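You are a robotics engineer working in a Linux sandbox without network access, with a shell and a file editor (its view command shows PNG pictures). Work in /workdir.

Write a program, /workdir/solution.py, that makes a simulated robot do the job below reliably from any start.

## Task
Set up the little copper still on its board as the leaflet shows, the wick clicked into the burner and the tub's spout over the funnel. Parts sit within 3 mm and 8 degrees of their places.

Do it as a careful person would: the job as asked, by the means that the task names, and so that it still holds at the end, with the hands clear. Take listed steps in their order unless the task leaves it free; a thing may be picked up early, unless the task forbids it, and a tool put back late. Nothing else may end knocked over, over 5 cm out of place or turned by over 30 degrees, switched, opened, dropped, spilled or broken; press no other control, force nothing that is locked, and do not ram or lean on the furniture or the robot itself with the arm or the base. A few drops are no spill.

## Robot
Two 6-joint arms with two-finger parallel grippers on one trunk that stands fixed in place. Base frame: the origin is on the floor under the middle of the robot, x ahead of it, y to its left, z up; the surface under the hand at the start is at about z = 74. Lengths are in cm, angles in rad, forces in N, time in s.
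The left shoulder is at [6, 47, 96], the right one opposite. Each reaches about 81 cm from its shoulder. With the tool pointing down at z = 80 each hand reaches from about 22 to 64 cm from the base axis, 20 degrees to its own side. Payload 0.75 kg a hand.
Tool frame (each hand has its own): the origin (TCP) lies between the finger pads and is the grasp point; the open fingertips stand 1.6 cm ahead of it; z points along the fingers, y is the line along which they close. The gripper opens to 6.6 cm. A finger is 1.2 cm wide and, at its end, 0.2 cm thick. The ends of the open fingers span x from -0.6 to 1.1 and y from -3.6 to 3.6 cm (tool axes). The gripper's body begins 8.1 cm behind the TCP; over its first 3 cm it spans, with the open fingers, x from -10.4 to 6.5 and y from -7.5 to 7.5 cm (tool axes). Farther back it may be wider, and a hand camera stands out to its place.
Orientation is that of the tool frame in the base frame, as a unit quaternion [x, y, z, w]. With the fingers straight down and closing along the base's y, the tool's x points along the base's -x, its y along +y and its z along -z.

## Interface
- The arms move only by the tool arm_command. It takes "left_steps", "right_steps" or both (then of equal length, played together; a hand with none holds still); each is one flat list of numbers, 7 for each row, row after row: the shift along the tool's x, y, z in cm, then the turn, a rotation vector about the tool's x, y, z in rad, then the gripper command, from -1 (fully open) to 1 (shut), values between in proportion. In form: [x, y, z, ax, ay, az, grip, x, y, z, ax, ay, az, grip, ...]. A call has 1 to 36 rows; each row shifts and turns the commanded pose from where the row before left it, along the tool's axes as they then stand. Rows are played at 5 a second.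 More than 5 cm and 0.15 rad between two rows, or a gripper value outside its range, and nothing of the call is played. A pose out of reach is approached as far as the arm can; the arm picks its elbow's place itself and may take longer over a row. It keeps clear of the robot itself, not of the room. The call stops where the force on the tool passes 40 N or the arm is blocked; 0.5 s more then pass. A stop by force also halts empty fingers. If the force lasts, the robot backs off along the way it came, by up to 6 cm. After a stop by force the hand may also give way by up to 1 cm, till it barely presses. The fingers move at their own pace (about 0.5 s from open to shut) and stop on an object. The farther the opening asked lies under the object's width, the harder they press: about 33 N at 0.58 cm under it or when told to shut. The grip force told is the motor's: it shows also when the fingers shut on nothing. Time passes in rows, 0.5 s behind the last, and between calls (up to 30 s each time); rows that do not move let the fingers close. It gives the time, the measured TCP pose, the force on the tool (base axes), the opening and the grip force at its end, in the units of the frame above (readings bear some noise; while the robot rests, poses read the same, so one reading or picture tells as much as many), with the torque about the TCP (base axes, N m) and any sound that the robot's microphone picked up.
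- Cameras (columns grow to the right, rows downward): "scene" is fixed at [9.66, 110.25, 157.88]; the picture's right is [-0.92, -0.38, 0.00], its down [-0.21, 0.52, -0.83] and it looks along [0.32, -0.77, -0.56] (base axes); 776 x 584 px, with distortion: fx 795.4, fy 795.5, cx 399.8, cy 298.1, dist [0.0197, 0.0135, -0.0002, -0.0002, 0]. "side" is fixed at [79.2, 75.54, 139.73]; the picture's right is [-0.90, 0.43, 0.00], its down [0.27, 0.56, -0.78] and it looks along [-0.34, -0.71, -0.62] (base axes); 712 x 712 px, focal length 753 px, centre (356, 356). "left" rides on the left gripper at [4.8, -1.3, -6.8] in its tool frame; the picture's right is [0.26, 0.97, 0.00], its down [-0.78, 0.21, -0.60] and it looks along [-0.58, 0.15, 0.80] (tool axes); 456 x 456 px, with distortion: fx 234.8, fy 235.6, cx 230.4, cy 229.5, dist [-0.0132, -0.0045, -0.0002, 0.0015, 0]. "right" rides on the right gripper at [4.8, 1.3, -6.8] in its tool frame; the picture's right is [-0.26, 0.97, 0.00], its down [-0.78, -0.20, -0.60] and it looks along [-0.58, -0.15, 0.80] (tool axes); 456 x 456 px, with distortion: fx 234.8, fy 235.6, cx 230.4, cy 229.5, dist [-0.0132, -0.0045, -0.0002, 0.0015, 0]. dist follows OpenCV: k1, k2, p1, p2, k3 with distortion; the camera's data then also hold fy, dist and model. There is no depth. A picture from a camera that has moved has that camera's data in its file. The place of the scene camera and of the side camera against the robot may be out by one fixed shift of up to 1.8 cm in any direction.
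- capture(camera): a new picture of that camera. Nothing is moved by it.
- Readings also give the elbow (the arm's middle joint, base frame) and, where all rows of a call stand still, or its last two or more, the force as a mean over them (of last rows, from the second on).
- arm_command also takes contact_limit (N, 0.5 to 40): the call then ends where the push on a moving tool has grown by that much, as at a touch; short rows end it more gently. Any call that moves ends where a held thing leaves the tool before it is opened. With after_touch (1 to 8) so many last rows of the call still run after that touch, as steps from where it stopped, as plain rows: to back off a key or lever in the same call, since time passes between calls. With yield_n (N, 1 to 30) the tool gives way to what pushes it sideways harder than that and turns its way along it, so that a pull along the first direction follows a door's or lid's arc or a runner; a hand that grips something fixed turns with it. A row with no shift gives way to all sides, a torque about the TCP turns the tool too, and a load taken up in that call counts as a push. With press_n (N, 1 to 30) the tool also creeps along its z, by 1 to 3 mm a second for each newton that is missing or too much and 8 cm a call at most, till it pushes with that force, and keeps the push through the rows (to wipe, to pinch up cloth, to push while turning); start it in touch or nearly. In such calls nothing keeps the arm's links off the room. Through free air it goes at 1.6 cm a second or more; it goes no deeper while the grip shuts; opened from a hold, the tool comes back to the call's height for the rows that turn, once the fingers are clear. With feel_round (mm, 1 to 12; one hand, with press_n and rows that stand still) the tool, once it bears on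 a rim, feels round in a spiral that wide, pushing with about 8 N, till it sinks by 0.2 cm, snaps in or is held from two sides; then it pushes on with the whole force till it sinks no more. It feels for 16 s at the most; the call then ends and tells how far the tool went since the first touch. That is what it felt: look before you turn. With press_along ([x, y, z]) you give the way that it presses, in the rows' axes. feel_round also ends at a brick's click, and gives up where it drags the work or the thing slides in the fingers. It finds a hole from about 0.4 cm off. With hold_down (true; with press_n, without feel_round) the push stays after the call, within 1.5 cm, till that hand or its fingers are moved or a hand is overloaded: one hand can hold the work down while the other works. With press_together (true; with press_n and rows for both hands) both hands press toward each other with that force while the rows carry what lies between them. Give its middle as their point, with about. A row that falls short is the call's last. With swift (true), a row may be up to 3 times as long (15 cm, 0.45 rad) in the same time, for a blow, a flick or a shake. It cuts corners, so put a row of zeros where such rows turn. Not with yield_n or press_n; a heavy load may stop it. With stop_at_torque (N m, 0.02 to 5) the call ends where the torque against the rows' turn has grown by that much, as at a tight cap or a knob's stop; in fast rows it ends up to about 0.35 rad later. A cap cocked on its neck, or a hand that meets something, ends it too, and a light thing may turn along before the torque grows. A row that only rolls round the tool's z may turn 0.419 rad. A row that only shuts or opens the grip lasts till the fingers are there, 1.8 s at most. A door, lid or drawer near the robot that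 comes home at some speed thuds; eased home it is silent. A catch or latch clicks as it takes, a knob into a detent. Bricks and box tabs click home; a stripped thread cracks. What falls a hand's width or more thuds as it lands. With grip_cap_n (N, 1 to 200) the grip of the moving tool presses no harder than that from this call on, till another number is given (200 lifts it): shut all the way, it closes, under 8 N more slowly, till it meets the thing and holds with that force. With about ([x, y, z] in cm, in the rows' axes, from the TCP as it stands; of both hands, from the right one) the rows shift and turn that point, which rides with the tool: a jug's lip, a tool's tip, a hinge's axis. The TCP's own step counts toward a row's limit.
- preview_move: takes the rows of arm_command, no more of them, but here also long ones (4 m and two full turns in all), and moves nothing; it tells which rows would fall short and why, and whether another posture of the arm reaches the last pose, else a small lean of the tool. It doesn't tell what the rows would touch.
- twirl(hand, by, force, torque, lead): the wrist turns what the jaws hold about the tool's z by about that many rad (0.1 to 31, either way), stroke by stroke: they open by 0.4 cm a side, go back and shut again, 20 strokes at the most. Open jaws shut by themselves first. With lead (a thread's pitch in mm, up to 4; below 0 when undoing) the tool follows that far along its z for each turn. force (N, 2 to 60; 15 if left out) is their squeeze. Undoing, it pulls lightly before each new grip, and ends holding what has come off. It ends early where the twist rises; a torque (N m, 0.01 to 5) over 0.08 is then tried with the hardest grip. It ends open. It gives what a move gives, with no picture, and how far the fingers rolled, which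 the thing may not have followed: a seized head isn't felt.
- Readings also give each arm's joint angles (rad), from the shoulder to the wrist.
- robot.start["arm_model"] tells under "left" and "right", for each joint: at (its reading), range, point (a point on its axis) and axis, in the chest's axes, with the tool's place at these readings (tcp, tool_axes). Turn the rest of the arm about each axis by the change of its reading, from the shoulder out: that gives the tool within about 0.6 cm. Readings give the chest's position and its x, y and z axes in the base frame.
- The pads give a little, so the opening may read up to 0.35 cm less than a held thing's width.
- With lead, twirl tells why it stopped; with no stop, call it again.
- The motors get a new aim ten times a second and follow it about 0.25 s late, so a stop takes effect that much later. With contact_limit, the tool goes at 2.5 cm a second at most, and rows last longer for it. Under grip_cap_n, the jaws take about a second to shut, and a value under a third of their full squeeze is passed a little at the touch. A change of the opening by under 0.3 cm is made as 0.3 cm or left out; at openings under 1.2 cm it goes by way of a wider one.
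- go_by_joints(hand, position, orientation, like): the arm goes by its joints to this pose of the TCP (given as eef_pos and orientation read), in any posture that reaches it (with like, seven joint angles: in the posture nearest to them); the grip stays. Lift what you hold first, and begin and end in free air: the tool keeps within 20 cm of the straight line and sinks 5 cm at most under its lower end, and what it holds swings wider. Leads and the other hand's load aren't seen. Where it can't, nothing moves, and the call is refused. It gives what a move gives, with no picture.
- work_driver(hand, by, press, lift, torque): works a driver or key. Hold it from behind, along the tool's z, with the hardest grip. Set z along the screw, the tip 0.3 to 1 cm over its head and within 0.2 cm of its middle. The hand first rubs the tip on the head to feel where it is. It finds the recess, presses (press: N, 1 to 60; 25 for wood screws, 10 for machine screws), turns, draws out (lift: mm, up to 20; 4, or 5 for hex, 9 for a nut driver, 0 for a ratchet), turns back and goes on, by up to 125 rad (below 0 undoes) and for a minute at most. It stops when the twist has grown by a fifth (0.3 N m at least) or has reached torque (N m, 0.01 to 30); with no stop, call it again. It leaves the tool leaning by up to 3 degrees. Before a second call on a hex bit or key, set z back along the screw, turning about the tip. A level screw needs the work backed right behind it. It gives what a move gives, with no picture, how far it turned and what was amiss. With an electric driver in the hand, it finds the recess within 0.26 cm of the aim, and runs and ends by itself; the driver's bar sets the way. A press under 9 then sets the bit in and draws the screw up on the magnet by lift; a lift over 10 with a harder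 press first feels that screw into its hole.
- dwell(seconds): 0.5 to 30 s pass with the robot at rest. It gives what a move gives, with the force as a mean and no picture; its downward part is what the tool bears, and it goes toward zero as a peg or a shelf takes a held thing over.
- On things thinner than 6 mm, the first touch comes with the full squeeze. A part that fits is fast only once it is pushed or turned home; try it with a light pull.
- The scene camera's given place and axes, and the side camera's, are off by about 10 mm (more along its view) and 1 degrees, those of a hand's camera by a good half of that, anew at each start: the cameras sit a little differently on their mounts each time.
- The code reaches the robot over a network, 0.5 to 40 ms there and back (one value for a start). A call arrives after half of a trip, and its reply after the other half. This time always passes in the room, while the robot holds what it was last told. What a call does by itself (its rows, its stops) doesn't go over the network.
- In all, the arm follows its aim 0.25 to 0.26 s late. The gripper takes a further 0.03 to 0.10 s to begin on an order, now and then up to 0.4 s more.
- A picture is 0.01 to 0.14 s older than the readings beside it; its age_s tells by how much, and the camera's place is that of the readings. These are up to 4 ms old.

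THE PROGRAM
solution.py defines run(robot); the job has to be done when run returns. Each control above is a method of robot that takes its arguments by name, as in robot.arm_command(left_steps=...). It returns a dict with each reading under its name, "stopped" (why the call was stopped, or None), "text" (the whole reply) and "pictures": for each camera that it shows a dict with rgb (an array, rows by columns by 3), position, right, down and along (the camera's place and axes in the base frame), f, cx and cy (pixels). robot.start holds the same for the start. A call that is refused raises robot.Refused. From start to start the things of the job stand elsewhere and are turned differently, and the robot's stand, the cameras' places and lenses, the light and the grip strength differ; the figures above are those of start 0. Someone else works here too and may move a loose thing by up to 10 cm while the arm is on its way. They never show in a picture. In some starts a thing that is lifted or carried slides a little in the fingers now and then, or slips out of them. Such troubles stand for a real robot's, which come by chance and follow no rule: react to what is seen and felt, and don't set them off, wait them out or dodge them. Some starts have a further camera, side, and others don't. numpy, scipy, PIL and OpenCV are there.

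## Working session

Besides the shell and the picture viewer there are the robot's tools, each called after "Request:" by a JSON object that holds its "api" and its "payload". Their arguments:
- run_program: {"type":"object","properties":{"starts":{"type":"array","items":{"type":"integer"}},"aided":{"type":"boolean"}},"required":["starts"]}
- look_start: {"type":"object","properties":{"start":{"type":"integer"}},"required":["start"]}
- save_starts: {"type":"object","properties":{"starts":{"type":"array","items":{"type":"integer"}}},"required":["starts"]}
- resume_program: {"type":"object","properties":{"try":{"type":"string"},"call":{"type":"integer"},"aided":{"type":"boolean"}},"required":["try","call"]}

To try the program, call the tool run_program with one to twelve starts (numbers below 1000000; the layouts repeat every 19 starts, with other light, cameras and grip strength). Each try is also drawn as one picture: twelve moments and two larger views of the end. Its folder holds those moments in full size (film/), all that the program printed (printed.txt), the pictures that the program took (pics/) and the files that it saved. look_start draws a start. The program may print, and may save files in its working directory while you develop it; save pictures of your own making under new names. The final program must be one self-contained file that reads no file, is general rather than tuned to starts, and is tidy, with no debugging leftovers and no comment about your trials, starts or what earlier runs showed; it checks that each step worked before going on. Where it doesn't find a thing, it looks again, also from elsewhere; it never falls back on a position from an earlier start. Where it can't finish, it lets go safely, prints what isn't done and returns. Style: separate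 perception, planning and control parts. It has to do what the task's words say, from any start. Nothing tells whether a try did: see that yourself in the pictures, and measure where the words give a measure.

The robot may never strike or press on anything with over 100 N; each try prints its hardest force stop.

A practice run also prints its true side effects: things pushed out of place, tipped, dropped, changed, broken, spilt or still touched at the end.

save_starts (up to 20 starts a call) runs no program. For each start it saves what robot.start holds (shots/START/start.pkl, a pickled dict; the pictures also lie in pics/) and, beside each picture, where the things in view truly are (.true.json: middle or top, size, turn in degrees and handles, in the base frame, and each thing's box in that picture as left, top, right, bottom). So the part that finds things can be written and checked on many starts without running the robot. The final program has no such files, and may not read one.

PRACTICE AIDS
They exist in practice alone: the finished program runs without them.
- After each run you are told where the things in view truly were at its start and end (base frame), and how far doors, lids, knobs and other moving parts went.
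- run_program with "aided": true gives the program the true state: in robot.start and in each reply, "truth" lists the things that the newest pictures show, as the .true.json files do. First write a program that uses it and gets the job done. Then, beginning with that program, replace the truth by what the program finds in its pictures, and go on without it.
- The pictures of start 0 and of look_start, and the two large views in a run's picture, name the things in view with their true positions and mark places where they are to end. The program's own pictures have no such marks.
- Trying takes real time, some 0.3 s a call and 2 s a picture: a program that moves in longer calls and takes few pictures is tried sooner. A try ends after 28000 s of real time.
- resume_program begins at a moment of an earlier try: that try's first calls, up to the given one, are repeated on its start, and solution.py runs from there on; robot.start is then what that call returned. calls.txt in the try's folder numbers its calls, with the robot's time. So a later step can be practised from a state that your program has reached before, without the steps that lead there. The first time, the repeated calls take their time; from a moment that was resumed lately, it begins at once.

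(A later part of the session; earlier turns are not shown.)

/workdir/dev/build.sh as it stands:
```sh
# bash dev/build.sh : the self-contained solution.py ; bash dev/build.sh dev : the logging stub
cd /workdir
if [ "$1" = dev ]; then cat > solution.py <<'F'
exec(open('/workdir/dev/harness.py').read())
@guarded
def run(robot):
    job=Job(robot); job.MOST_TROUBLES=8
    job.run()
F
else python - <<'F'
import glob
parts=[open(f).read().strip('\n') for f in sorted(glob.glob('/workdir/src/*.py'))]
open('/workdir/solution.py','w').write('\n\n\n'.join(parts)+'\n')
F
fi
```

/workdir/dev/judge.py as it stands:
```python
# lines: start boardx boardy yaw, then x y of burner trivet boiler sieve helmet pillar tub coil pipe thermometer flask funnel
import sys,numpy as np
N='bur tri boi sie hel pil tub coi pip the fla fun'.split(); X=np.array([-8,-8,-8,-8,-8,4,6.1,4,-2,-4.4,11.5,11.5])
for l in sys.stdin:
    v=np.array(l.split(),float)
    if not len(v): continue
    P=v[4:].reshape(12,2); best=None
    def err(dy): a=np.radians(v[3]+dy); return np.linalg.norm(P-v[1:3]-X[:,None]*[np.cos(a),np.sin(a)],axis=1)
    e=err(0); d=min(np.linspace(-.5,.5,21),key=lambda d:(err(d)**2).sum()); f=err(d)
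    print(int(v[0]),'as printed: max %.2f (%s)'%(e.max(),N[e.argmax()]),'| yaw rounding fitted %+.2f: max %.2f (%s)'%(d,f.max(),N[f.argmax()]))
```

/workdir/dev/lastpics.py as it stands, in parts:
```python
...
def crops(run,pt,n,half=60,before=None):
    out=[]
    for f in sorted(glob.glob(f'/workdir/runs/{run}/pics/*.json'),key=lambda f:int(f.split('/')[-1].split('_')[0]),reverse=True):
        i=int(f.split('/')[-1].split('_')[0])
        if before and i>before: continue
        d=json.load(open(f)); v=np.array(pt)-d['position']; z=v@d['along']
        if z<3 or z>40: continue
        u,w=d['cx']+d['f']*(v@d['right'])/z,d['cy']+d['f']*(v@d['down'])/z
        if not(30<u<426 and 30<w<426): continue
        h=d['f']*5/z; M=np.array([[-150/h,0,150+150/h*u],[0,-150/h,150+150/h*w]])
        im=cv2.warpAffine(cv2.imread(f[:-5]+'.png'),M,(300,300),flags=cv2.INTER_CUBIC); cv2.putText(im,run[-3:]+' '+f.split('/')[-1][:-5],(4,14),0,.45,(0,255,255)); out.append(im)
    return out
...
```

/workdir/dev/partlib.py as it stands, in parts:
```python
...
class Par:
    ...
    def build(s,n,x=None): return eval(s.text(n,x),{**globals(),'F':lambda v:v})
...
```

```bash
cd /workdir && md5sum solution.py && python dev/judge.py <<'F'
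449 49.3 6.5 102 50.8 -1.3 50.9 -1.3 50.8 -1.2 50.8 -1.2 50.8 -1.3 48.4 10.5 47.9 12.6 48.4 10.5 49.6 4.6 50.1 2.3 46.8 17.7 46.8 17.8
450 49.7 5.9 -93 50.0 13.9 50.2 13.9 50.2 13.9 50.1 13.9 50.3 13.9 49.5 2.0 49.3 -0.2 49.4 1.9 49.8 7.9 49.9 10.2 49.1 -5.5 49.0 -5.5
451 48.0 10.0 -90 47.9 18.1 48.0 17.9 48.0 18.0 47.9 18.0 48.0 17.9 48.0 6.0 48.1 3.8 47.9 6.0 47.9 12.0 48.0 14.4 47.9 -1.5 47.9 -1.4
452 46.3 16.2 -91 46.3 24.2 46.4 24.2 46.3 24.2 46.4 24.1 46.4 24.1 46.2 12.2 46.2 10.0 46.2 12.1 46.3 18.2 46.2 20.6 46.0 4.7 46.0 4.7
453 56.6 9.8 116 60.0 2.7 60.0 2.7 60.0 2.6 59.9 2.6 60.0 2.6 54.9 13.4 54.0 15.2 54.8 13.4 57.4 8.0 58.4 5.8 51.6 20.2 51.5 20.2
454 48.5 9.5 -91 48.6 17.6 48.7 17.4 48.6 17.4 48.7 17.4 48.7 17.4 48.4 5.4 48.4 3.4 48.5 5.5 48.6 11.5 48.7 13.9 48.3 -2.0 48.3 -2.1
455 50.8 10.3 -89 50.5 18.2 50.6 18.2 50.6 18.3 50.5 18.4 50.6 18.3 50.9 6.2 51.0 4.2 50.9 6.2 50.7 12.2 50.6 14.5 51.0 -1.2 51.1 -1.2
456 53.0 5.0 -90 52.9 13.1 53.0 12.9 52.9 13.0 52.9 13.0 52.8 13.0 53.0 0.9 53.0 -1.2 52.9 1.0 52.8 7.0 52.8 9.4 53.0 -6.6 52.9 -6.7
457 46.5 1.0 -80 45.1 9.0 45.2 8.8 45.1 8.9 45.1 8.9 45.1 8.9 47.3 -3.0 47.7 -5.0 47.3 -3.0 46.2 2.9 45.8 5.2 48.4 -10.4 48.5 -10.3
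458 47.5 4.9 -89 47.4 12.9 47.3 12.8 47.4 12.9 47.4 12.8 47.4 12.8 47.5 1.0 47.5 -1.1 47.4 1.0 47.4 6.9 47.3 9.3 47.6 -6.5 47.5 -6.4
F
cat dev/around.py; python dev/around.py 066_start453 066_start456 066_start457; grep -n -i "stop" runs/066_start453/calls.txt | cut -c1-200
```

```text
1fd83125f98b626e0d8d6a61d67ae15a  solution.py
449 as printed: max 0.21 (boi) | yaw rounding fitted -0.20: max 0.20 (tub)
450 as printed: max 0.18 (hel) | yaw rounding fitted -0.30: max 0.16 (bur)
451 as printed: max 0.14 (bur) | yaw rounding fitted +0.00: max 0.14 (bur)
452 as printed: max 0.18 (the) | yaw rounding fitted +0.15: max 0.17 (the)
453 as printed: max 0.21 (sie) | yaw rounding fitted -0.45: max 0.15 (sie)
454 as printed: max 0.12 (the) | yaw rounding fitted -0.10: max 0.12 (the)
455 as printed: max 0.23 (the) | yaw rounding fitted +0.50: max 0.22 (the)
456 as printed: max 0.22 (fun) | yaw rounding fitted +0.30: max 0.26 (fun)
457 as printed: max 0.15 (the) | yaw rounding fitted -0.05: max 0.15 (the)
458 as printed: max 0.28 (fun) | yaw rounding fitted -0.45: max 0.23 (fun)
import sys,glob,cv2,numpy as np
def shots(run):
    caps=[l.split() for l in open(f'/workdir/runs/{run}/calls.txt') if 'capture' in l]
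    fs=sorted([f for f in glob.glob(f'/workdir/runs/{run}/pics/*.png') if not f.split('/')[-1].startswith('000')],key=lambda f:int(f.split('/')[-1].split('_')[0]))
    return caps,fs
rows=[]
for run in sys.argv[1:]:
    caps,fs=shots(run)
    for c in [int(l.split()[0]) for l in open(f'/workdir/runs/{run}/calls.txt') if 'go_by_joints' in l][2:]:
        i=max(j for j,x in enumerate(caps) if int(x[0])<c); ims=[]
        for j in (i-1,i,i+1,i+2,i+3):
            im=cv2.resize(cv2.imread(fs[j])[::-1,::-1].copy(),(256,256)); cv2.putText(im,'%s c%s %ss'%(run[-3:],caps[j][0],caps[j][1]),(4,14),0,.45,(0,255,255)); ims.append(im)
        rows.append(np.hstack(ims)); print(run,'stop before call',c)
cv2.imwrite('/workdir/v/a.png',np.vstack(rows))
066_start453 stop before call 335
066_start453 stop before call 338
066_start453 stop before call 341
066_start453 stop before call 343
066_start453 stop before call 1027
066_start456 stop before call 746
066_start457 stop before call 50
```

View /workdir/v/a.png

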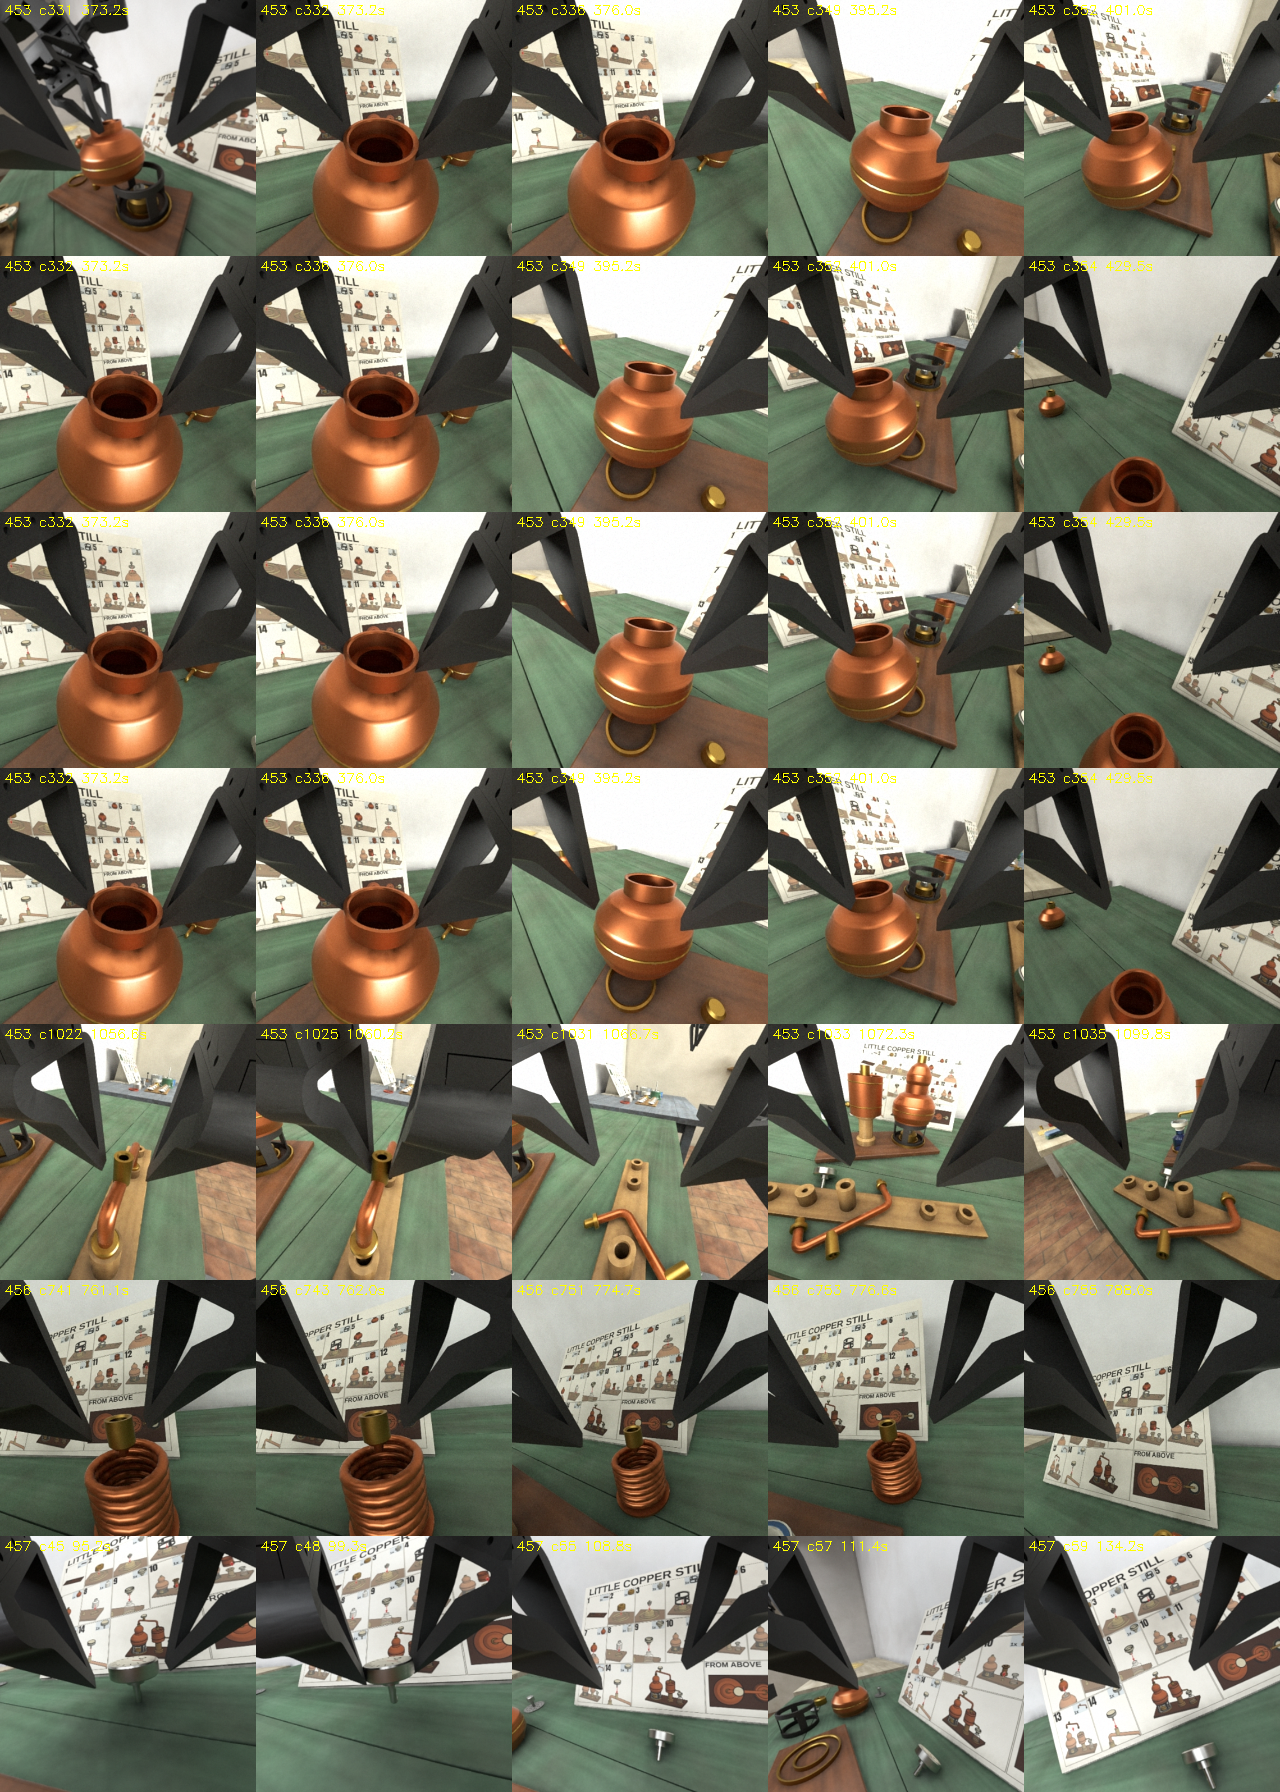

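```bash
cd /workdir && md5sum solution.py && sed -n 318,362p runs/066_start453/calls.txt | awk '{printf "%s:%s:%s ", $1,$2,substr($4,1,2)}'; echo; ls runs/066_start453/film
```

```text
1fd83125f98b626e0d8d6a61d67ae15a  solution.py
318:365.4:ar 319:365.4:ca 320:365.4:ca 321:367.7:ar 322:367.7:ca 323:367.7:ca 324:369.7:ar 325:369.7:ca 326:369.8:ca 327:371.5:ar 328:371.5:ca 329:371.5:ca 330:373.2:ar 331:373.2:ca 332:373.2:ca 333:374.5:ar 334:375.2:ar 335:376.0:go 336:376.0:ca 337:378.6:ar 338:379.3:go 339:380.9:ar 340:382.2:ar 341:382.9:go 342:384.7:ar 343:385.5:go 344:386.4:ar 345:387.3:ar 346:391.5:ar 347:392.2:ar 348:395.2:ar 349:395.2:ca 350:396.0:ar 351:401.0:ar 352:401.0:ca 353:429.5:ar 354:429.5:ca 355:430.6:ar 356:430.6:ca 357:431.7:ar 358:431.7:ca 359:432.9:ar 360:432.9:ca 361:434.2:ar 362:435.3:ar 
00_0s.png
01_67s.png
02_95s.png
03_144s.png
04_206s.png
05_295s.png
06_368s.png
07_531s.png
08_736s.png
09_959s.png
10_1065s.png
11_1233s.png
```

```bash
cd /workdir && cat > dev/strip.py <<'F'
# python dev/strip.py RUN FROM TO [STEP] : the pictures between two calls -> v/a.png
import sys,glob,cv2,json,numpy as np
run=sys.argv[1]; a,b=map(int,sys.argv[2:4]); step=int(sys.argv[4]) if len(sys.argv)>4 else 1
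caps=[l.split() for l in open(f'/workdir/runs/{run}/calls.txt') if 'capture' in l]
fs=sorted([f for f in glob.glob(f'/workdir/runs/{run}/pics/*.png') if not f.split('/')[-1].startswith('000')],key=lambda f:int(f.split('/')[-1].split('_')[0]))
ims=[]
for c,f in [(c,f) for c,f in zip(caps,fs) if a<=int(c[0])<=b][::step]:
    d=json.load(open(f[:-3]+'json')); im=cv2.resize(cv2.imread(f)[::-1,::-1].copy(),(212,212))
    cv2.rectangle(im,(0,0),(212,30),(0,0,0),-1)
    cv2.putText(im,'c%s %ss %s'%(c[0],c[1],f.split('/')[-1][:-4]),(2,12),0,.42,(0,255,255)); cv2.putText(im,str(np.round(d['position'],1)),(2,26),0,.42,(0,255,255)); ims.append(im)
ims+=[ims[0]*0]*(-len(ims)%6)
cv2.imwrite('/workdir/v/a.png',np.vstack([np.hstack(ims[i:i+6]) for i in range(0,len(ims),6)]))
F
python dev/strip.py 066_start453 290 333; sed -n 286,320p runs/066_start453/calls.txt | awk '{printf "%s:%s:%s ", $1,$2,substr($4,1,2)}'
```

```text
286:342.6:ar 287:343.7:ar 288:344.8:ar 289:345.9:ar 290:345.9:ca 291:346.0:ca 292:348.1:ar 293:348.1:ca 294:348.1:ca 295:349.8:ar 296:349.8:ca 297:349.8:ca 298:351.7:ar 299:351.7:ca 300:351.7:ca 301:353.7:ar 302:353.8:ca 303:353.8:ca 304:355.4:ar 305:356.5:ar 306:356.5:ca 307:356.6:ca 308:358.3:ar 309:359.4:ar 310:359.5:ca 311:359.5:ca 312:361.4:ar 313:361.4:ca 314:361.4:ca 315:363.2:ar 316:363.2:ca 317:363.2:ca 318:365.4:ar 319:365.4:ca 320:365.4:ca 
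```

View /workdir/v/a.png

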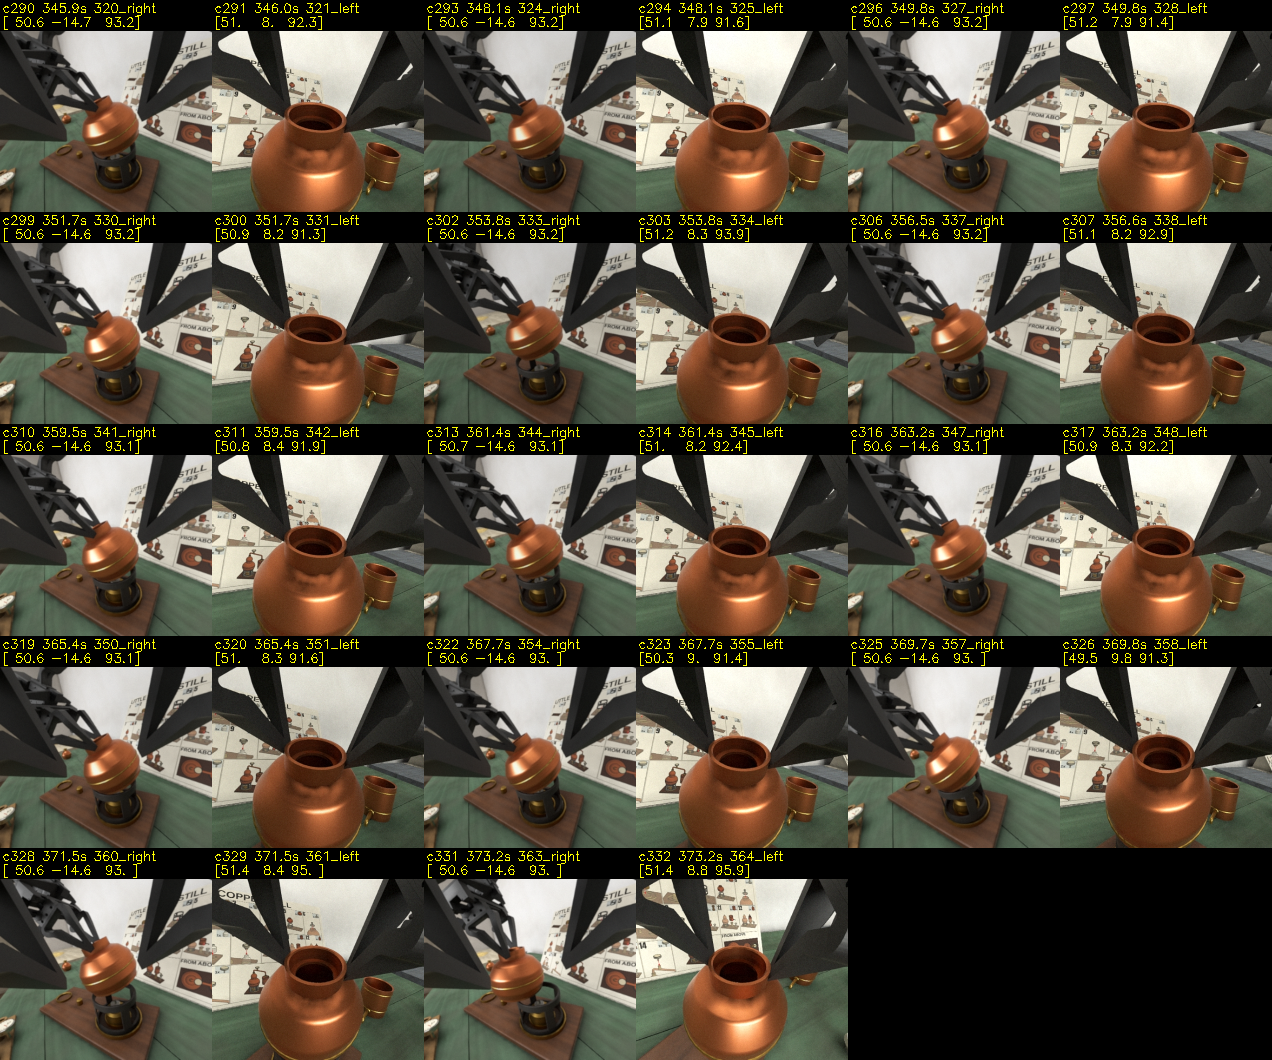

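```bash
cd /workdir && bash dev/build.sh dev && sed -i 's/; job.MOST_TROUBLES=8//' solution.py && cat solution.py
```

```text
exec(open('/workdir/dev/harness.py').read())
@guarded
def run(robot):
    job=Job(robot)
    job.run()
```

Request:
{"api": "run_program", "payload": {"starts": [453,449,455], "aided": true}}

```text
start 453: the program ran to its end; ended at 863 s after 430 calls; force stops 0; side effects: none; picture: runs/067_start453/film.png
truly, at the start (base frame, cm): still board middle [56.6, 9.8, 75.5], turned 116.0 degrees; spirit burner middle [49.4, 48.5, 75.3], turned -119.0 degrees; iron trivet middle [35.4, 35.7, 77.1], turned -172.0 degrees; copper boiler middle [56.8, 35.4, 78.4], turned 86.0 degrees; mash sieve middle [41.2, 54.3, 75.6], turned 139.0 degrees; copper helmet middle [58.6, 55.5, 77.3], turned -107.0 degrees; oak pillar middle [54.5, -35.0, 78.3], turned -109.0 degrees; cooling tub middle [63.8, -17.0, 77.9], turned 111.0 degrees; copper coil middle [43.1, -30.6, 78.2], turned -119.0 degrees; swan neck pipe middle [37.8, 3.4, 79.5], turned -83.0 degrees; dial thermometer middle [38.6, 14.1, 76.5], turned 94.0 degrees; blue flask middle [45.1, -20.5, 76.8], turned -9.0 degrees; small funnel middle [47.8, -12.6, 75.5], turned 135.0 degrees; wick plug middle [68.3, 31.7, 75.0], turned 155.0 degrees; pipe holder middle [37.4, 6.4, 76.5], turned -83.0 degrees
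truly, at the end (base frame, cm): still board middle [56.6, 9.8, 75.5], turned 115.0 degrees; spirit burner middle [60.0, 2.6, 76.7], turned 125.0 degrees; iron trivet middle [59.9, 2.5, 78.5], turned 33.0 degrees; copper boiler middle [62.5, 47.8, 78.6], turned 157.0 degrees; mash sieve middle [41.2, 54.3, 75.6], turned 139.0 degrees; copper helmet middle [58.6, 55.5, 77.3], turned -107.0 degrees; oak pillar middle [54.5, -35.0, 78.3], turned -109.0 degrees; cooling tub middle [63.8, -17.0, 77.9], turned 111.0 degrees; copper coil middle [43.1, -30.6, 78.2], turned -119.0 degrees; swan neck pipe middle [37.8, 3.4, 79.5], turned -83.0 degrees; dial thermometer middle [38.6, 14.1, 76.5], turned 94.0 degrees; blue flask middle [45.1, -20.5, 76.8], turned -9.0 degrees; small funnel middle [47.8, -12.6, 75.5], turned 135.0 degrees; wick plug middle [60.0, 2.6, 78.4], turned 152.0 degrees; pipe holder middle [37.4, 6.4, 76.5], turned -83.0 degrees
A step did not work: the left arm stopped: stopped in row 5 (left hand): the held thing left the tool; the commanded pose is now the measured one
A step did not work: no hand can bring the boiler to its place
A step did not work: no hand can bring the boiler to its place
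A step did not work: no hand can bring the boiler to its place
A step did not work: no hand can bring the boiler to its place
A step did not work: no hand can bring the boiler to its place
A step did not work: no hand can bring the boiler to its place
A step did not work: no hand can bring the boiler to its place
A step did not work: no hand can bring the boiler to its place
A step did not work: no hand can bring the boiler to its place
A step did not work: no hand can bring the boiler to its place
A step did not work: no hand can bring the boiler to its place
A step did not work: no hand can bring the boiler to its place
A step did not work: no hand can bring the boiler to its place
A step did not work: no hand can bring the boiler to its place
A step did not work: no hand can bring the boiler to its place
A step did not work: no hand can bring the boiler to its place
Not done: boiler, sieve, helmet, flask, funnel, pillar, tub, coil, pipe, thermometer

start 449: the program ran to its end; ended at 1155 s after 1159 calls; force stops 0; side effects: none; picture: runs/067_start449/film.png
truly, at the start (base frame, cm): still board middle [49.3, 6.5, 75.5], turned 102.0 degrees; spirit burner middle [46.0, 51.5, 75.3], turned -4.0 degrees; iron trivet middle [34.6, 37.8, 77.1], turned 138.0 degrees; copper boiler middle [49.4, 33.4, 78.4], turned -101.0 degrees; mash sieve middle [60.3, 52.7, 75.6], turned 167.0 degrees; copper helmet middle [72.5, 41.8, 77.3], turned 8.0 degrees; oak pillar middle [49.7, -36.4, 78.3], turned 177.0 degrees; cooling tub middle [69.0, -23.0, 77.9], turned 146.0 degrees; copper coil middle [33.4, -17.5, 78.2], turned -20.0 degrees; swan neck pipe middle [29.9, 7.7, 79.5], turned -89.0 degrees; dial thermometer middle [29.7, 19.7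, 77.0], turned -89.0 degrees; blue flask middle [47.7, -19.0, 76.8], turned 119.0 degrees; small funnel middle [38.7, -28.2, 75.5], turned -173.0 degrees; wick plug middle [26.3, 1.2, 75.0], turned -61.0 degrees; pipe holder middle [29.9, 10.7, 76.5], turned -89.0 degrees; leaflet middle [70.5, 10.2, 87.3], turned -91.0 degrees
truly, at the end (base frame, cm): still board middle [49.3, 6.5, 75.5], turned 102.0 degrees; spirit burner middle [50.9, -1.3, 76.7], turned -170.0 degrees; iron trivet middle [50.9, -1.3, 78.5], turned 31.0 degrees; copper boiler middle [50.9, -1.3, 85.4], turned 168.0 degrees; mash sieve middle [50.8, -1.2, 89.9], turned 72.0 degrees; copper helmet middle [50.9, -1.2, 92.3], turned -26.0 degrees; oak pillar middle [48.5, 10.4, 79.6], turned -69.0 degrees; cooling tub middle [48.0, 12.5, 87.1], turned 103.0 degrees; copper coil middle [48.4, 10.4, 88.5], turned -34.0 degrees; swan neck pipe middle [49.7, 4.6, 96.0], turned 102.0 degrees; dial thermometer middle [50.2, 2.3, 100.6], turned -10.0 degrees; blue flask middle [46.8, 17.7, 78.2], turned 106.0 degrees; small funnel middle [46.9, 17.7, 81.4], turned -139.0 degrees; wick plug middle [50.9, -1.3, 78.4], turned -179.0 degrees; pipe holder middle [29.4, 11.0, 76.5], turned -89.0 degrees
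The still is set up.

start 455: the program ran to its end; ended at 1539 s after 1250 calls; force stops 0; side effects: none; picture: runs/067_start455/film.png
truly, at the start (base frame, cm): still board middle [50.8, 10.3, 75.5], turned -89.0 degrees; spirit burner middle [32.1, 52.5, 75.3], turned -60.0 degrees; iron trivet middle [30.0, 33.7, 77.1], turned 91.0 degrees; copper boiler middle [54.8, 38.9, 78.4], turned -55.0 degrees; mash sieve middle [41.1, 59.2, 75.6], turned -168.0 degrees; copper helmet middle [66.6, 53.0, 77.3], turned -25.0 degrees; oak pillar middle [39.1, -26.9, 78.3], turned -54.0 degrees; cooling tub middle [59.5, -17.1, 77.9], turned 71.0 degrees; copper coil middle [49.3, -42.8, 78.2], turned 58.0 degrees; swan neck pipe middle [30.8, 4.4, 79.5], turned -86.0 degrees; dial thermometer middle [37.7, 14.1, 75.7], turned -86.0 degrees; blue flask middle [38.5, 0.2, 76.8], turned -118.0 degrees; small funnel middle [42.8, -11.7, 75.5], turned -85.0 degrees; wick plug middle [31.3, 43.9, 75.0], turned 13.0 degrees; pipe holder middle [30.6, 7.5, 76.5], turned -86.0 degrees; leaflet middle [76.6, 18.8, 87.3], turned -82.0 degrees
truly, at the end (base frame, cm): still board middle [50.8, 10.3, 75.5], turned -89.0 degrees; spirit burner middle [50.6, 18.3, 76.7], turned 146.0 degrees; iron trivet middle [50.6, 18.2, 78.5], turned 110.0 degrees; copper boiler middle [50.7, 18.2, 85.4], turned -85.0 degrees; mash sieve middle [50.6, 18.2, 89.9], turned 80.0 degrees; copper helmet middle [50.7, 18.2, 92.3], turned -69.0 degrees; oak pillar middle [50.9, 6.3, 79.6], turned 84.0 degrees; cooling tub middle [50.9, 4.2, 87.1], turned -89.0 degrees; copper coil middle [50.8, 6.2, 88.5], turned 93.0 degrees; swan neck pipe middle [50.7, 12.3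, 96.0], turned -89.0 degrees; dial thermometer middle [50.7, 14.7, 100.6], turned -101.0 degrees; blue flask middle [51.0, -1.2, 78.2], turned -125.0 degrees; small funnel middle [51.0, -1.3, 81.4], turned -12.0 degrees; wick plug middle [50.6, 18.3, 78.4], turned 38.0 degrees; pipe holder middle [30.6, 7.6, 76.5], turned -88.0 degrees
A step did not work: the wick is not where it was believed to be
A step did not work: the wick is not where it was believed to be
A step did not work: the wick is not where it was believed to be
A step did not work: the wick is not where it was believed to be
A step did not work: the wick is not where it was believed to be
A step did not work: the wick is not where it was believed to be
A step did not work: the wick is not where it was believed to be
A step did not work: the right arm stopped: stopped in row 4 (right hand): the held thing left the tool; the commanded pose is now the measured one
A step did not work: the thermometer is not where it was believed to be
A step did not work: the thermometer is not where it was believed to be
A step did not work: the thermometer is not where it was believed to be
A step did not work: the left arm stopped: stopped in row 5 (left hand): the held thing left the tool; the commanded pose is now the measured one
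The still is set up.
```

```bash
cd /workdir && bash dev/build.sh && md5sum solution.py
```

```text
1fd83125f98b626e0d8d6a61d67ae15a  solution.py
```

```bash
cd /workdir
grep -n "pick boiler" -A22 runs/067_start453/log.txt | grep -v " L[0-9]" | cut -c1-190 | head -30; grep "found \['boiler" runs/067_start453/log.txt | cut -c1-150 | head -6; grep STATE runs/067_start453/log.txt | tail -18 | head -4; python dev/strip.py 067_start453 255 300 | head; ls runs/067_start453/*.pkl | tail -3
```

```text
55: 126.8 c77  pick boiler col(left [56.53 35.56 83.13] lean19 b-7 rise10.5)
62- 141.1 c91   opening 0.00 -> 5.24
64- 145.1 c94  place boiler seat(None [54. 40. 74.])
66- 146.1 c96   insert boiler seat(None [54. 40. 74.]) ['left'] [0.   0.03 0.  ]
67- 148.4 c97    REPLY arm_command stopped in row 5 (left hand): the held thing left the tool; the commanded pose is now the measured one ['heard: thud']
68- 149.1 c98    TROUBLE in insert the left arm stopped: stopped in row 5 (left hand): the held thing left the tool; the commanded pose is now the measured one
69- 149.1 c98   TROUBLE in place the left arm stopped: stopped in row 5 (left hand): the held thing left the tool; the commanded pose is now the measured one
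70- 149.1 c98  STATE 98 ['wick'] MB 278
71- 149.1 c98  give_up boiler
72- 150.0 c99  opening 1.20 -> 1.19
73- 151.0 c100  find_again boiler
74- 151.0 c100   park right
75- 155.3 c101   take_view left [54.17 40.02 77.52] ['boiler']
76- 157.0 c103   park right
77- 157.0 c103   take_view left [54.17 40.02 77.52] ['boiler']
  34.1 c24  found ['boiler'] 10 {'boiler': (1.09, [57.1, 35.4, 74.0], 0, -68)} 2.5s
 161.4 c105   found ['boiler'] 2 {} 27.9s
 196.0 c109   found ['boiler'] 4 {'boiler': (1.04, [59.6, 45.3, 81.1], 123, 41)} 50.3s
 407.2 c282   found ['boiler'] 2 {'boiler': (1.04, [59.7, 45.4, 81.1], 124, 43)} 11.3s
 443.2 c299   found ['boiler'] 8 {'boiler': (1.02, [59.7, 45.5, 81.1], 125, 41)} 6.4s
 460.2 c304   found ['boiler'] 2 {'boiler': (1.05, [59.7, 45.4, 81.1], 124, 43)} 11.2s
 340.8 c230  STATE 230 ['trivet'] MB 278
 394.4 c277  STATE 277 ['trivet'] MB 278
 394.4 c277  STATE 277 ['boiler'] MB 278
 394.4 c277  STATE 277 ['boiler'] MB 278
runs/067_start453/state_77.pkl
runs/067_start453/state_98.pkl
runs/067_start453/truth.pkl
```

View /workdir/v/a.png

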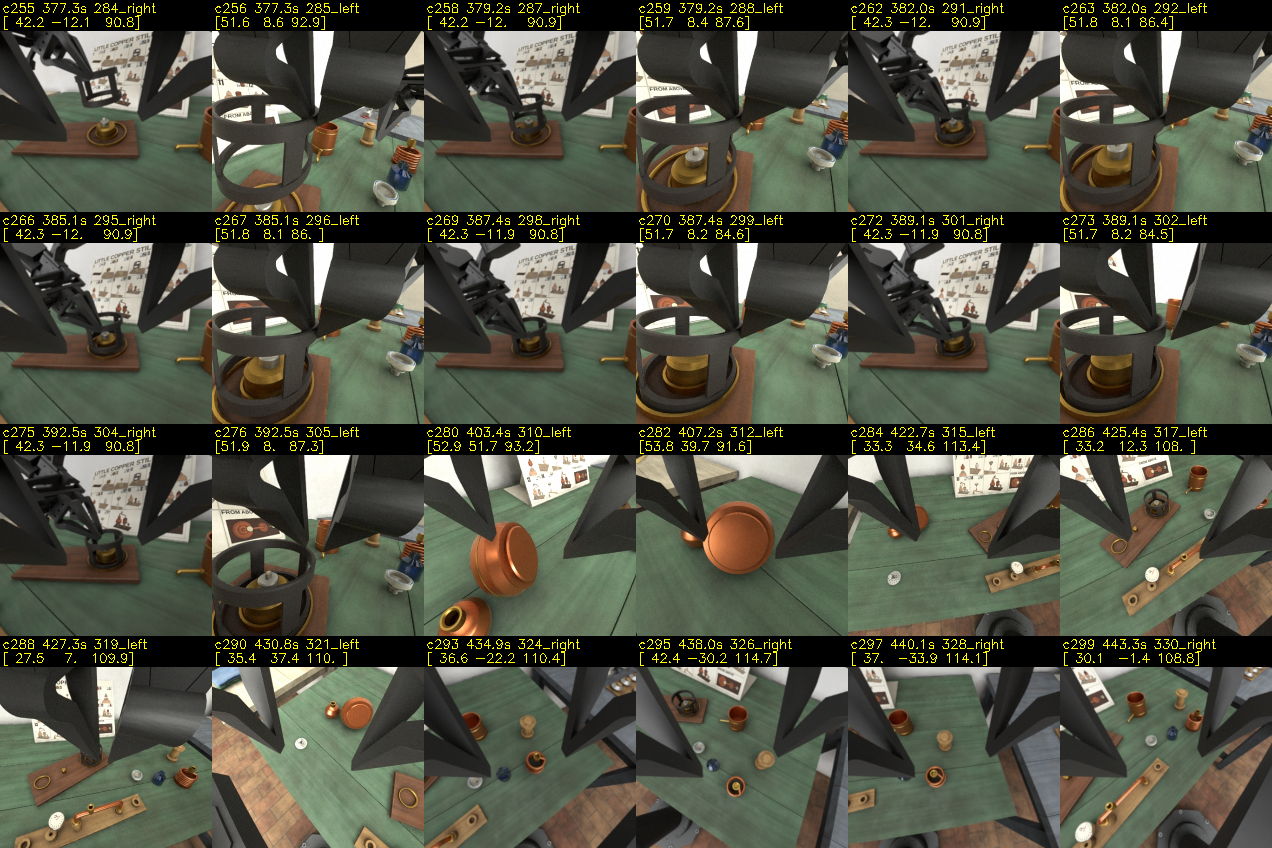

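```bash
cd /workdir
grep -n "wick" runs/067_start455/log.txt | grep -v "take_view\|STATE\|TROUBLE" | cut -c1-175 | head -44
```

```text
16:  31.4 c24  found ['wick'] 10 {'wick': (0.76, [32.8, 44.2, 75.0], 89, -172)} 15.4s
18:  31.4 c24  find_again wick
23:  72.2 c30   found ['wick'] 2 {} 4.3s
28:  84.0 c34   found ['wick'] 4 {'wick': (0.85, [32.8, 44.3, 75.5], 92, -170)} 8.1s
58: 136.8 c76  pick wick col(left [31.54 44.06 76.62] lean1 b9 rise10.1)
59: 144.8 c78   L15 l wick=87 moved [-0.21  0.24 -0.06] | boi92 tri87 w4.00
60: 146.3 c80   L16 l wick=84 moved [ 0.02  0.03 -0.09] | boi93 tri89 w4.00
61: 147.5 c82   L17 l wick=77 moved [-0.01  0.01 -0.1 ] | boi94 tri87 w4.00
62: 151.0 c86   L18 l wick=78 moved [ 0.03 -0.01 -0.06] | boi87 tri83 w4.00
63: 152.6 c88   L19 l wick=80 moved [ 0.01  0.   -0.02] | boi88 tri81 w4.00
65: 155.9 c91   L20 l wick=84 inhand [-0.06  0.04  0.13] | tri86 w1.85
66: 157.5 c92  place wick seat(None [44. 50. 75.])
67: 164.0 c94   L21 l wick=88 inhand [ 0.01  0.01 -0.01] | boi92 tri82 sie98 w1.85
68: 164.0 c94   insert wick seat(None [44. 50. 75.]) ['left'] [0.   0.03 0.  ]
69: 166.0 c96    L22 l wick=86 inhand [-0.01  0.01  0.01] | boi90 tri78 sie97 w1.85
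71: 167.2 c98    L23 l wick=83 inhand [-0.  0.  0.] | boi89 tri79 sie98 w1.85
73: 173.1 c104    L24 l wick=82 inhand [-0.01  0.    0.01] | boi85 tri78 sie98 w1.85
75: 174.5 c106    L25 l wick=81 inhand [-0.04  0.    0.04] | boi82 tri76 sie99 w1.85
77: 175.8 c108    L26 l wick=81 inhand [-0.03  0.01  0.04] | boi84 tri75 sie99 w1.85
79: 175.8 c108   release wick seat(None [44. 50. 75.]) ['left'] <<run_path>.Site object at 0x7f63cd115640>
81: 177.1 c110    L27 l wick=86 moved [-0.09  0.11 -0.01] | tri83 sie99 w3.15
82: 179.9 c112    L28 l wick=72 moved [-0.03  0.07 -0.03] | boi87 tri81 sie98 w3.15
83: 181.6 c113    settle wick [ 0.07  0.03  0.16 -0.65  1.13 -0.05]
85: 181.6 c113  pick wick col(left [45.92 51.12 75.99] lean30 b30 rise10.5)
86: 190.0 c115   L29 l wick=76 moved [ 0.06  0.08 -0.  ] | boi96 hel91 sie95 w3.96
87: 191.2 c117   L30 l wick=71 moved [-0.    0.06 -0.  ] | boi80 sie94 w3.96
88: 192.4 c119   L31 l wick=65 moved [-0.01 -0.    0.  ] | sie96 w3.96
91: 194.3 c120  find_again wick
96: 207.6 c125   found ['wick'] 2 {'wick': (0.85, [44.1, 50.1, 74.9], 89, 26)} 6.8s
97: 207.6 c125  pick wick col(left [45.54 50.82 76.19] lean0 b26 rise10.6)
98: 220.4 c127   L32 l wick=70 moved [-0.16  0.03 -0.03] | boi91 hel86 sie96 w3.96
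99: 221.8 c129   L33 l wick=67 moved [ 0.01 -0.01 -0.  ] | boi84 sie96 w3.96
102: 223.2 c130  find_again wick
106: 245.9 c147   found ['wick'] 8 {'wick': (0.96, [46.0, 51.3, 74.4], 62, -148)} 6.4s
111: 263.2 c152   found ['wick'] 2 {'wick': (0.89, [44.0, 50.1, 75.0], 90, 27)} 4.0s
112: 263.2 c152  pick wick col(left [46.08 51.16 75.95] lean30 b27 rise10.5)
113: 273.9 c154   L34 l wick=78 moved [-0.09  0.14 -0.  ] | boi95 hel93 sie95 w3.96
114: 275.3 c156   L35 l wick=63 moved [-0.01  0.01 -0.  ] | boi89 sie94 w3.96
117: 276.6 c157  find_again wick
122: 285.4 c161   found ['wick'] 2 {'wick': (0.92, [44.1, 50.1, 74.9], 91, 28)} 7.0s
123: 285.4 c161  pick wick col(left [45.52 50.91 76.17] lean1 b28 rise10.6)
124: 299.6 c164   L36 l wick=74 moved [-0.14 -0.06 -0.  ] | boi93 hel76 sie96 w3.96
125: 301.1 c166   L37 l wick=70 moved [ 0.02  0.01 -0.01] | boi91 hel83 sie96 w3.96
126: 302.3 c168   L38 l wick=72 moved [ 0.03 -0.01 -0.03] | boi90 hel79 sie97 w3.96
```

```bash
cd /workdir && cat src/f_tracker.py
```

```text
class Fit:
    """Lays the edges of some bodies onto a picture's, as far as the belief's doubts allow.

    scores tells how well each body that shows fits, with the tub's spout as an entry of its own,
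    and counts tells on how many points that rests.
    """

    NOISE = np.array([0.015, 0.015, 0.015, 0.002, 0.002, 0.002, 0.3])
    FEWEST = 12

    def __init__(self, belief, picture, names):
        self.belief, self.picture = belief, picture
        camera = (picture.side, "camera")
        self.view = belief.pose(camera)
        self.bodies = {name: body for name, body in belief.bodies().items() if name != (picture.side, "palm")}
        self.names, self.scores, self.counts = list(names), {}, {}
        self.outline = self._outline(np.zeros(7 * len(names)))
        if len(self.outline.pixels) < self.FEWEST:
            return
        self.slopes = np.vstack([np.pad(belief.relative(name, camera), ((0, 1), (0, 0))) for name in names])
        self.noise = np.diag(np.tile(self.NOISE ** 2, len(names)))
        self.spread = self.slopes @ belief.cov @ self.slopes.T + self.noise
        self.steps = self._search()
        for blur in (2.2, 1.4, 0.9):
            self._refine(blur)
        points = {name: (self.outline.body == index) & self.outline.contour for index, name in enumerate(names)}
        if "tub" in points:
            points["spout"] = points["tub"] & (self.outline.solid > 0)
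        for name, own in points.items():
            if own.sum() >= (8 if name == "spout" else self.FEWEST):
                self.scores[name], self.counts[name] = self.weight[own].mean() / 0.8, own.sum()
        if "wick" in self.scores:
            # Its steel mirrors the table, which hides some of its contour; so its creases count too.
            creases = (self.outline.body == self.names.index("wick")) & ~self.outline.contour
            self.scores["wick"] += 0.05 + (self.weight[creases] - 0.35).sum() / self.counts["wick"]

    def _outline(self, steps):
        moved = {name: (self.bodies[name][0], nudged(self.bodies[name][1], step[:6]))
                 for name, step in zip(self.names, steps.reshape(-1, 7))}
        return Outline(self.picture, self.view, {**self.bodies, **moved}, self.names)

    def _search(self):
        """Tries many likely steps, then ever finer changes of the best ones."""
        outline, dice = self.outline, np.random.default_rng(0)
        values, vectors = np.linalg.eigh(self.spread)
        root = vectors * np.sqrt(np.maximum(values, 0))
        _, sizes, axes = np.linalg.svd(outline.rates @ root / np.sqrt(len(outline.rates)), full_matrices=False)
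        if sizes[0] < 1.0:
            return np.zeros(len(root))
        root, sizes = root @ axes[sizes > 0.5].T, sizes[sizes > 0.5]
        some = dice.permutation(len(outline.pixels))[:250]
        moves = (outline.moves[some] @ root).reshape(-1, len(sizes)).T
        trials = 1.3 * dice.normal(size=(2000, len(sizes)))
        for radius in np.geomspace(np.clip(sizes[0] / 3, 1.5, 6), 0.8, 7):
            pixels = outline.pixels[some] + (trials @ moves).reshape(len(trials), -1, 2)
            nearness = self.picture.edge_nearness(pixels, outline.normals[some], radius).mean(1)
            best = trials[np.argsort(0.5 * (trials ** 2).sum(1) - 70 * nearness)[:50]]
            trials = np.repeat(best, 12, axis=0)
            trials = np.r_[best, trials + np.minimum(0.7 * radius / sizes, 0.6) * dice.normal(size=trials.shape)]
        return root @ best[0]

    def _refine(self, blur):
        self.outline = self._outline(self.steps)
        where, worth = self.outline.candidates(round(2.5 * blur + 1))
        drawn = self.outline.rates @ (self.steps * np.tile([1, 1, 1, 1, 1, 1, 0], len(self.names)))
        for _ in range(4):
            target, self.weight = soft_match(where, worth, self.outline.rates @ self.steps - drawn, blur)
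            self.target = target + drawn
            weights, pull = self._information(self.weight / blur ** 2)
            self.steps = self.spread @ np.linalg.solve(np.eye(len(pull)) + weights @ self.spread, pull)

    def _information(self, weight):
        weighted = self.outline.rates.T * weight
        return weighted @ self.outline.rates, weighted @ self.target

    def commit(self, least=0.6):
        """Teaches the belief what the bodies show that fit well enough."""
        good = [index for index, name in enumerate(self.names) if self.scores.get(name, 0) >= least]
        if good:
            weight = self.weight * np.isin(self.outline.body, good)
            self.belief.learn(self.slopes, self.noise, *self._information(weight))


SURE = 0.7
JOLT = np.array([1, 1, 1, 0.25, 0.25, 0.25])


def jolt(belief, name, size):
    """Allows for a thing having moved by about size; what it rests on keeps it from sinking."""
    slant, freedom = abs(belief.pose(name)[2, 2]), np.ones(6)
    if belief.parent[name] in SHAPES:
        freedom = (1, 1, 0.15, 0.5, 0.5, 1)
    elif belief.parent[name] is None and not 0.04 < slant < 0.998:
        freedom = (1, 1, 0, 0, 0, 0.4 if slant > 0.5 else 2)
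    belief.shake(name, size * JOLT * freedom)


def fit_in_turn(belief, pictures, names):
    """Teaches the belief what each of the pictures shows of a group of things."""
    fits = []
    for picture in pictures:
        fits.append(Fit(belief, picture, names))
        fits[-1].commit(SURE)
    return fits


def agreement(fits, name):
    """A thing's mean score over the pictures that show it, the tub's with its spout's; 1 if none does."""
    shown = [(fit.scores[key], min(fit.counts[key], 80)) for fit in fits
             for key in [name] + ["spout"] * (name == "tub") if key in fit.scores]
    return np.average(np.array(shown)[:, 0], weights=np.array(shown)[:, 1]) if shown else 1.0


def track(belief, pictures, watched):
    """Follows the things near the cameras, group by group; returns the best score of each that shows.

    The watched things come last, and are also sought farther from where they are believed to be.
    """
    groups, scores = {}, {}
    for name in belief.things():
        nearest = min(np.linalg.norm(belief.pose(name)[:3, 3] - picture.told[:3, 3]) for picture in pictures)
        if name != "leaflet" and nearest < 42:
            groups.setdefault(belief.root(name), []).append(name)
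    for names in sorted(groups.values(), key=lambda names: (any(name in watched for name in names), -len(names))):
        best = fit_in_turn(belief.branch(), pictures, names)
        for name, size in product([name for name in names if name in watched], (0.25, 0.9)):
            to_beat = max(agreement(best, name) + 0.07 + 0.05 * size, SURE)
            if to_beat < 0.96:
                trial = belief.branch()
                jolt(trial, name, size)
                clearest_first = [fit.picture for fit in sorted(best, key=lambda fit: -fit.counts.get(name, 0))]
                fits = fit_in_turn(trial, clearest_first, names)
                if agreement(fits, name) > to_beat and any(name in fit.scores for fit in fits):
                    best = fits
        belief.adopt(best[0].belief)
        for fit in best:
            scores.update({name: max(score, scores.get(name, 0)) for name, score in fit.scores.items()})
    return scores


def calibrate(belief, pictures):
    """Learns from the fingers in a hand's pictures how its camera sits; returns how well they fit in the end."""
    camera, fingers = (pictures[0].side, "camera"), [(pictures[0].side, sign) for sign in FINGERS]

    def attempt(shift):
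        trial, marks = belief.branch(), []
        trial.value[camera] = shifted(belief.value[camera], shift)
        for picture in pictures:
            trial.recall(picture)
            fit = Fit(trial, picture, fingers)
            marks.append(min(fit.scores.get(finger, 0) for finger in fingers))
            if marks[-1] > SURE:
                fit.commit()
        return np.mean(marks), trial

    best = (0.0, belief)
    for shift in sorted(grid(*[np.linspace(-1.5, 1.5, 5)] * 3), key=np.linalg.norm)[:117]:
        best = max(best, attempt(shift), key=lambda pair: pair[0])
        if best[0] > 0.9:
            break
    again = attempt(best[1].value[camera][:3, 3] - belief.value[camera][:3, 3])
    mark, trial = again if again[0] > best[0] - 0.02 else best
    belief.adopt(trial)
    return mark
```

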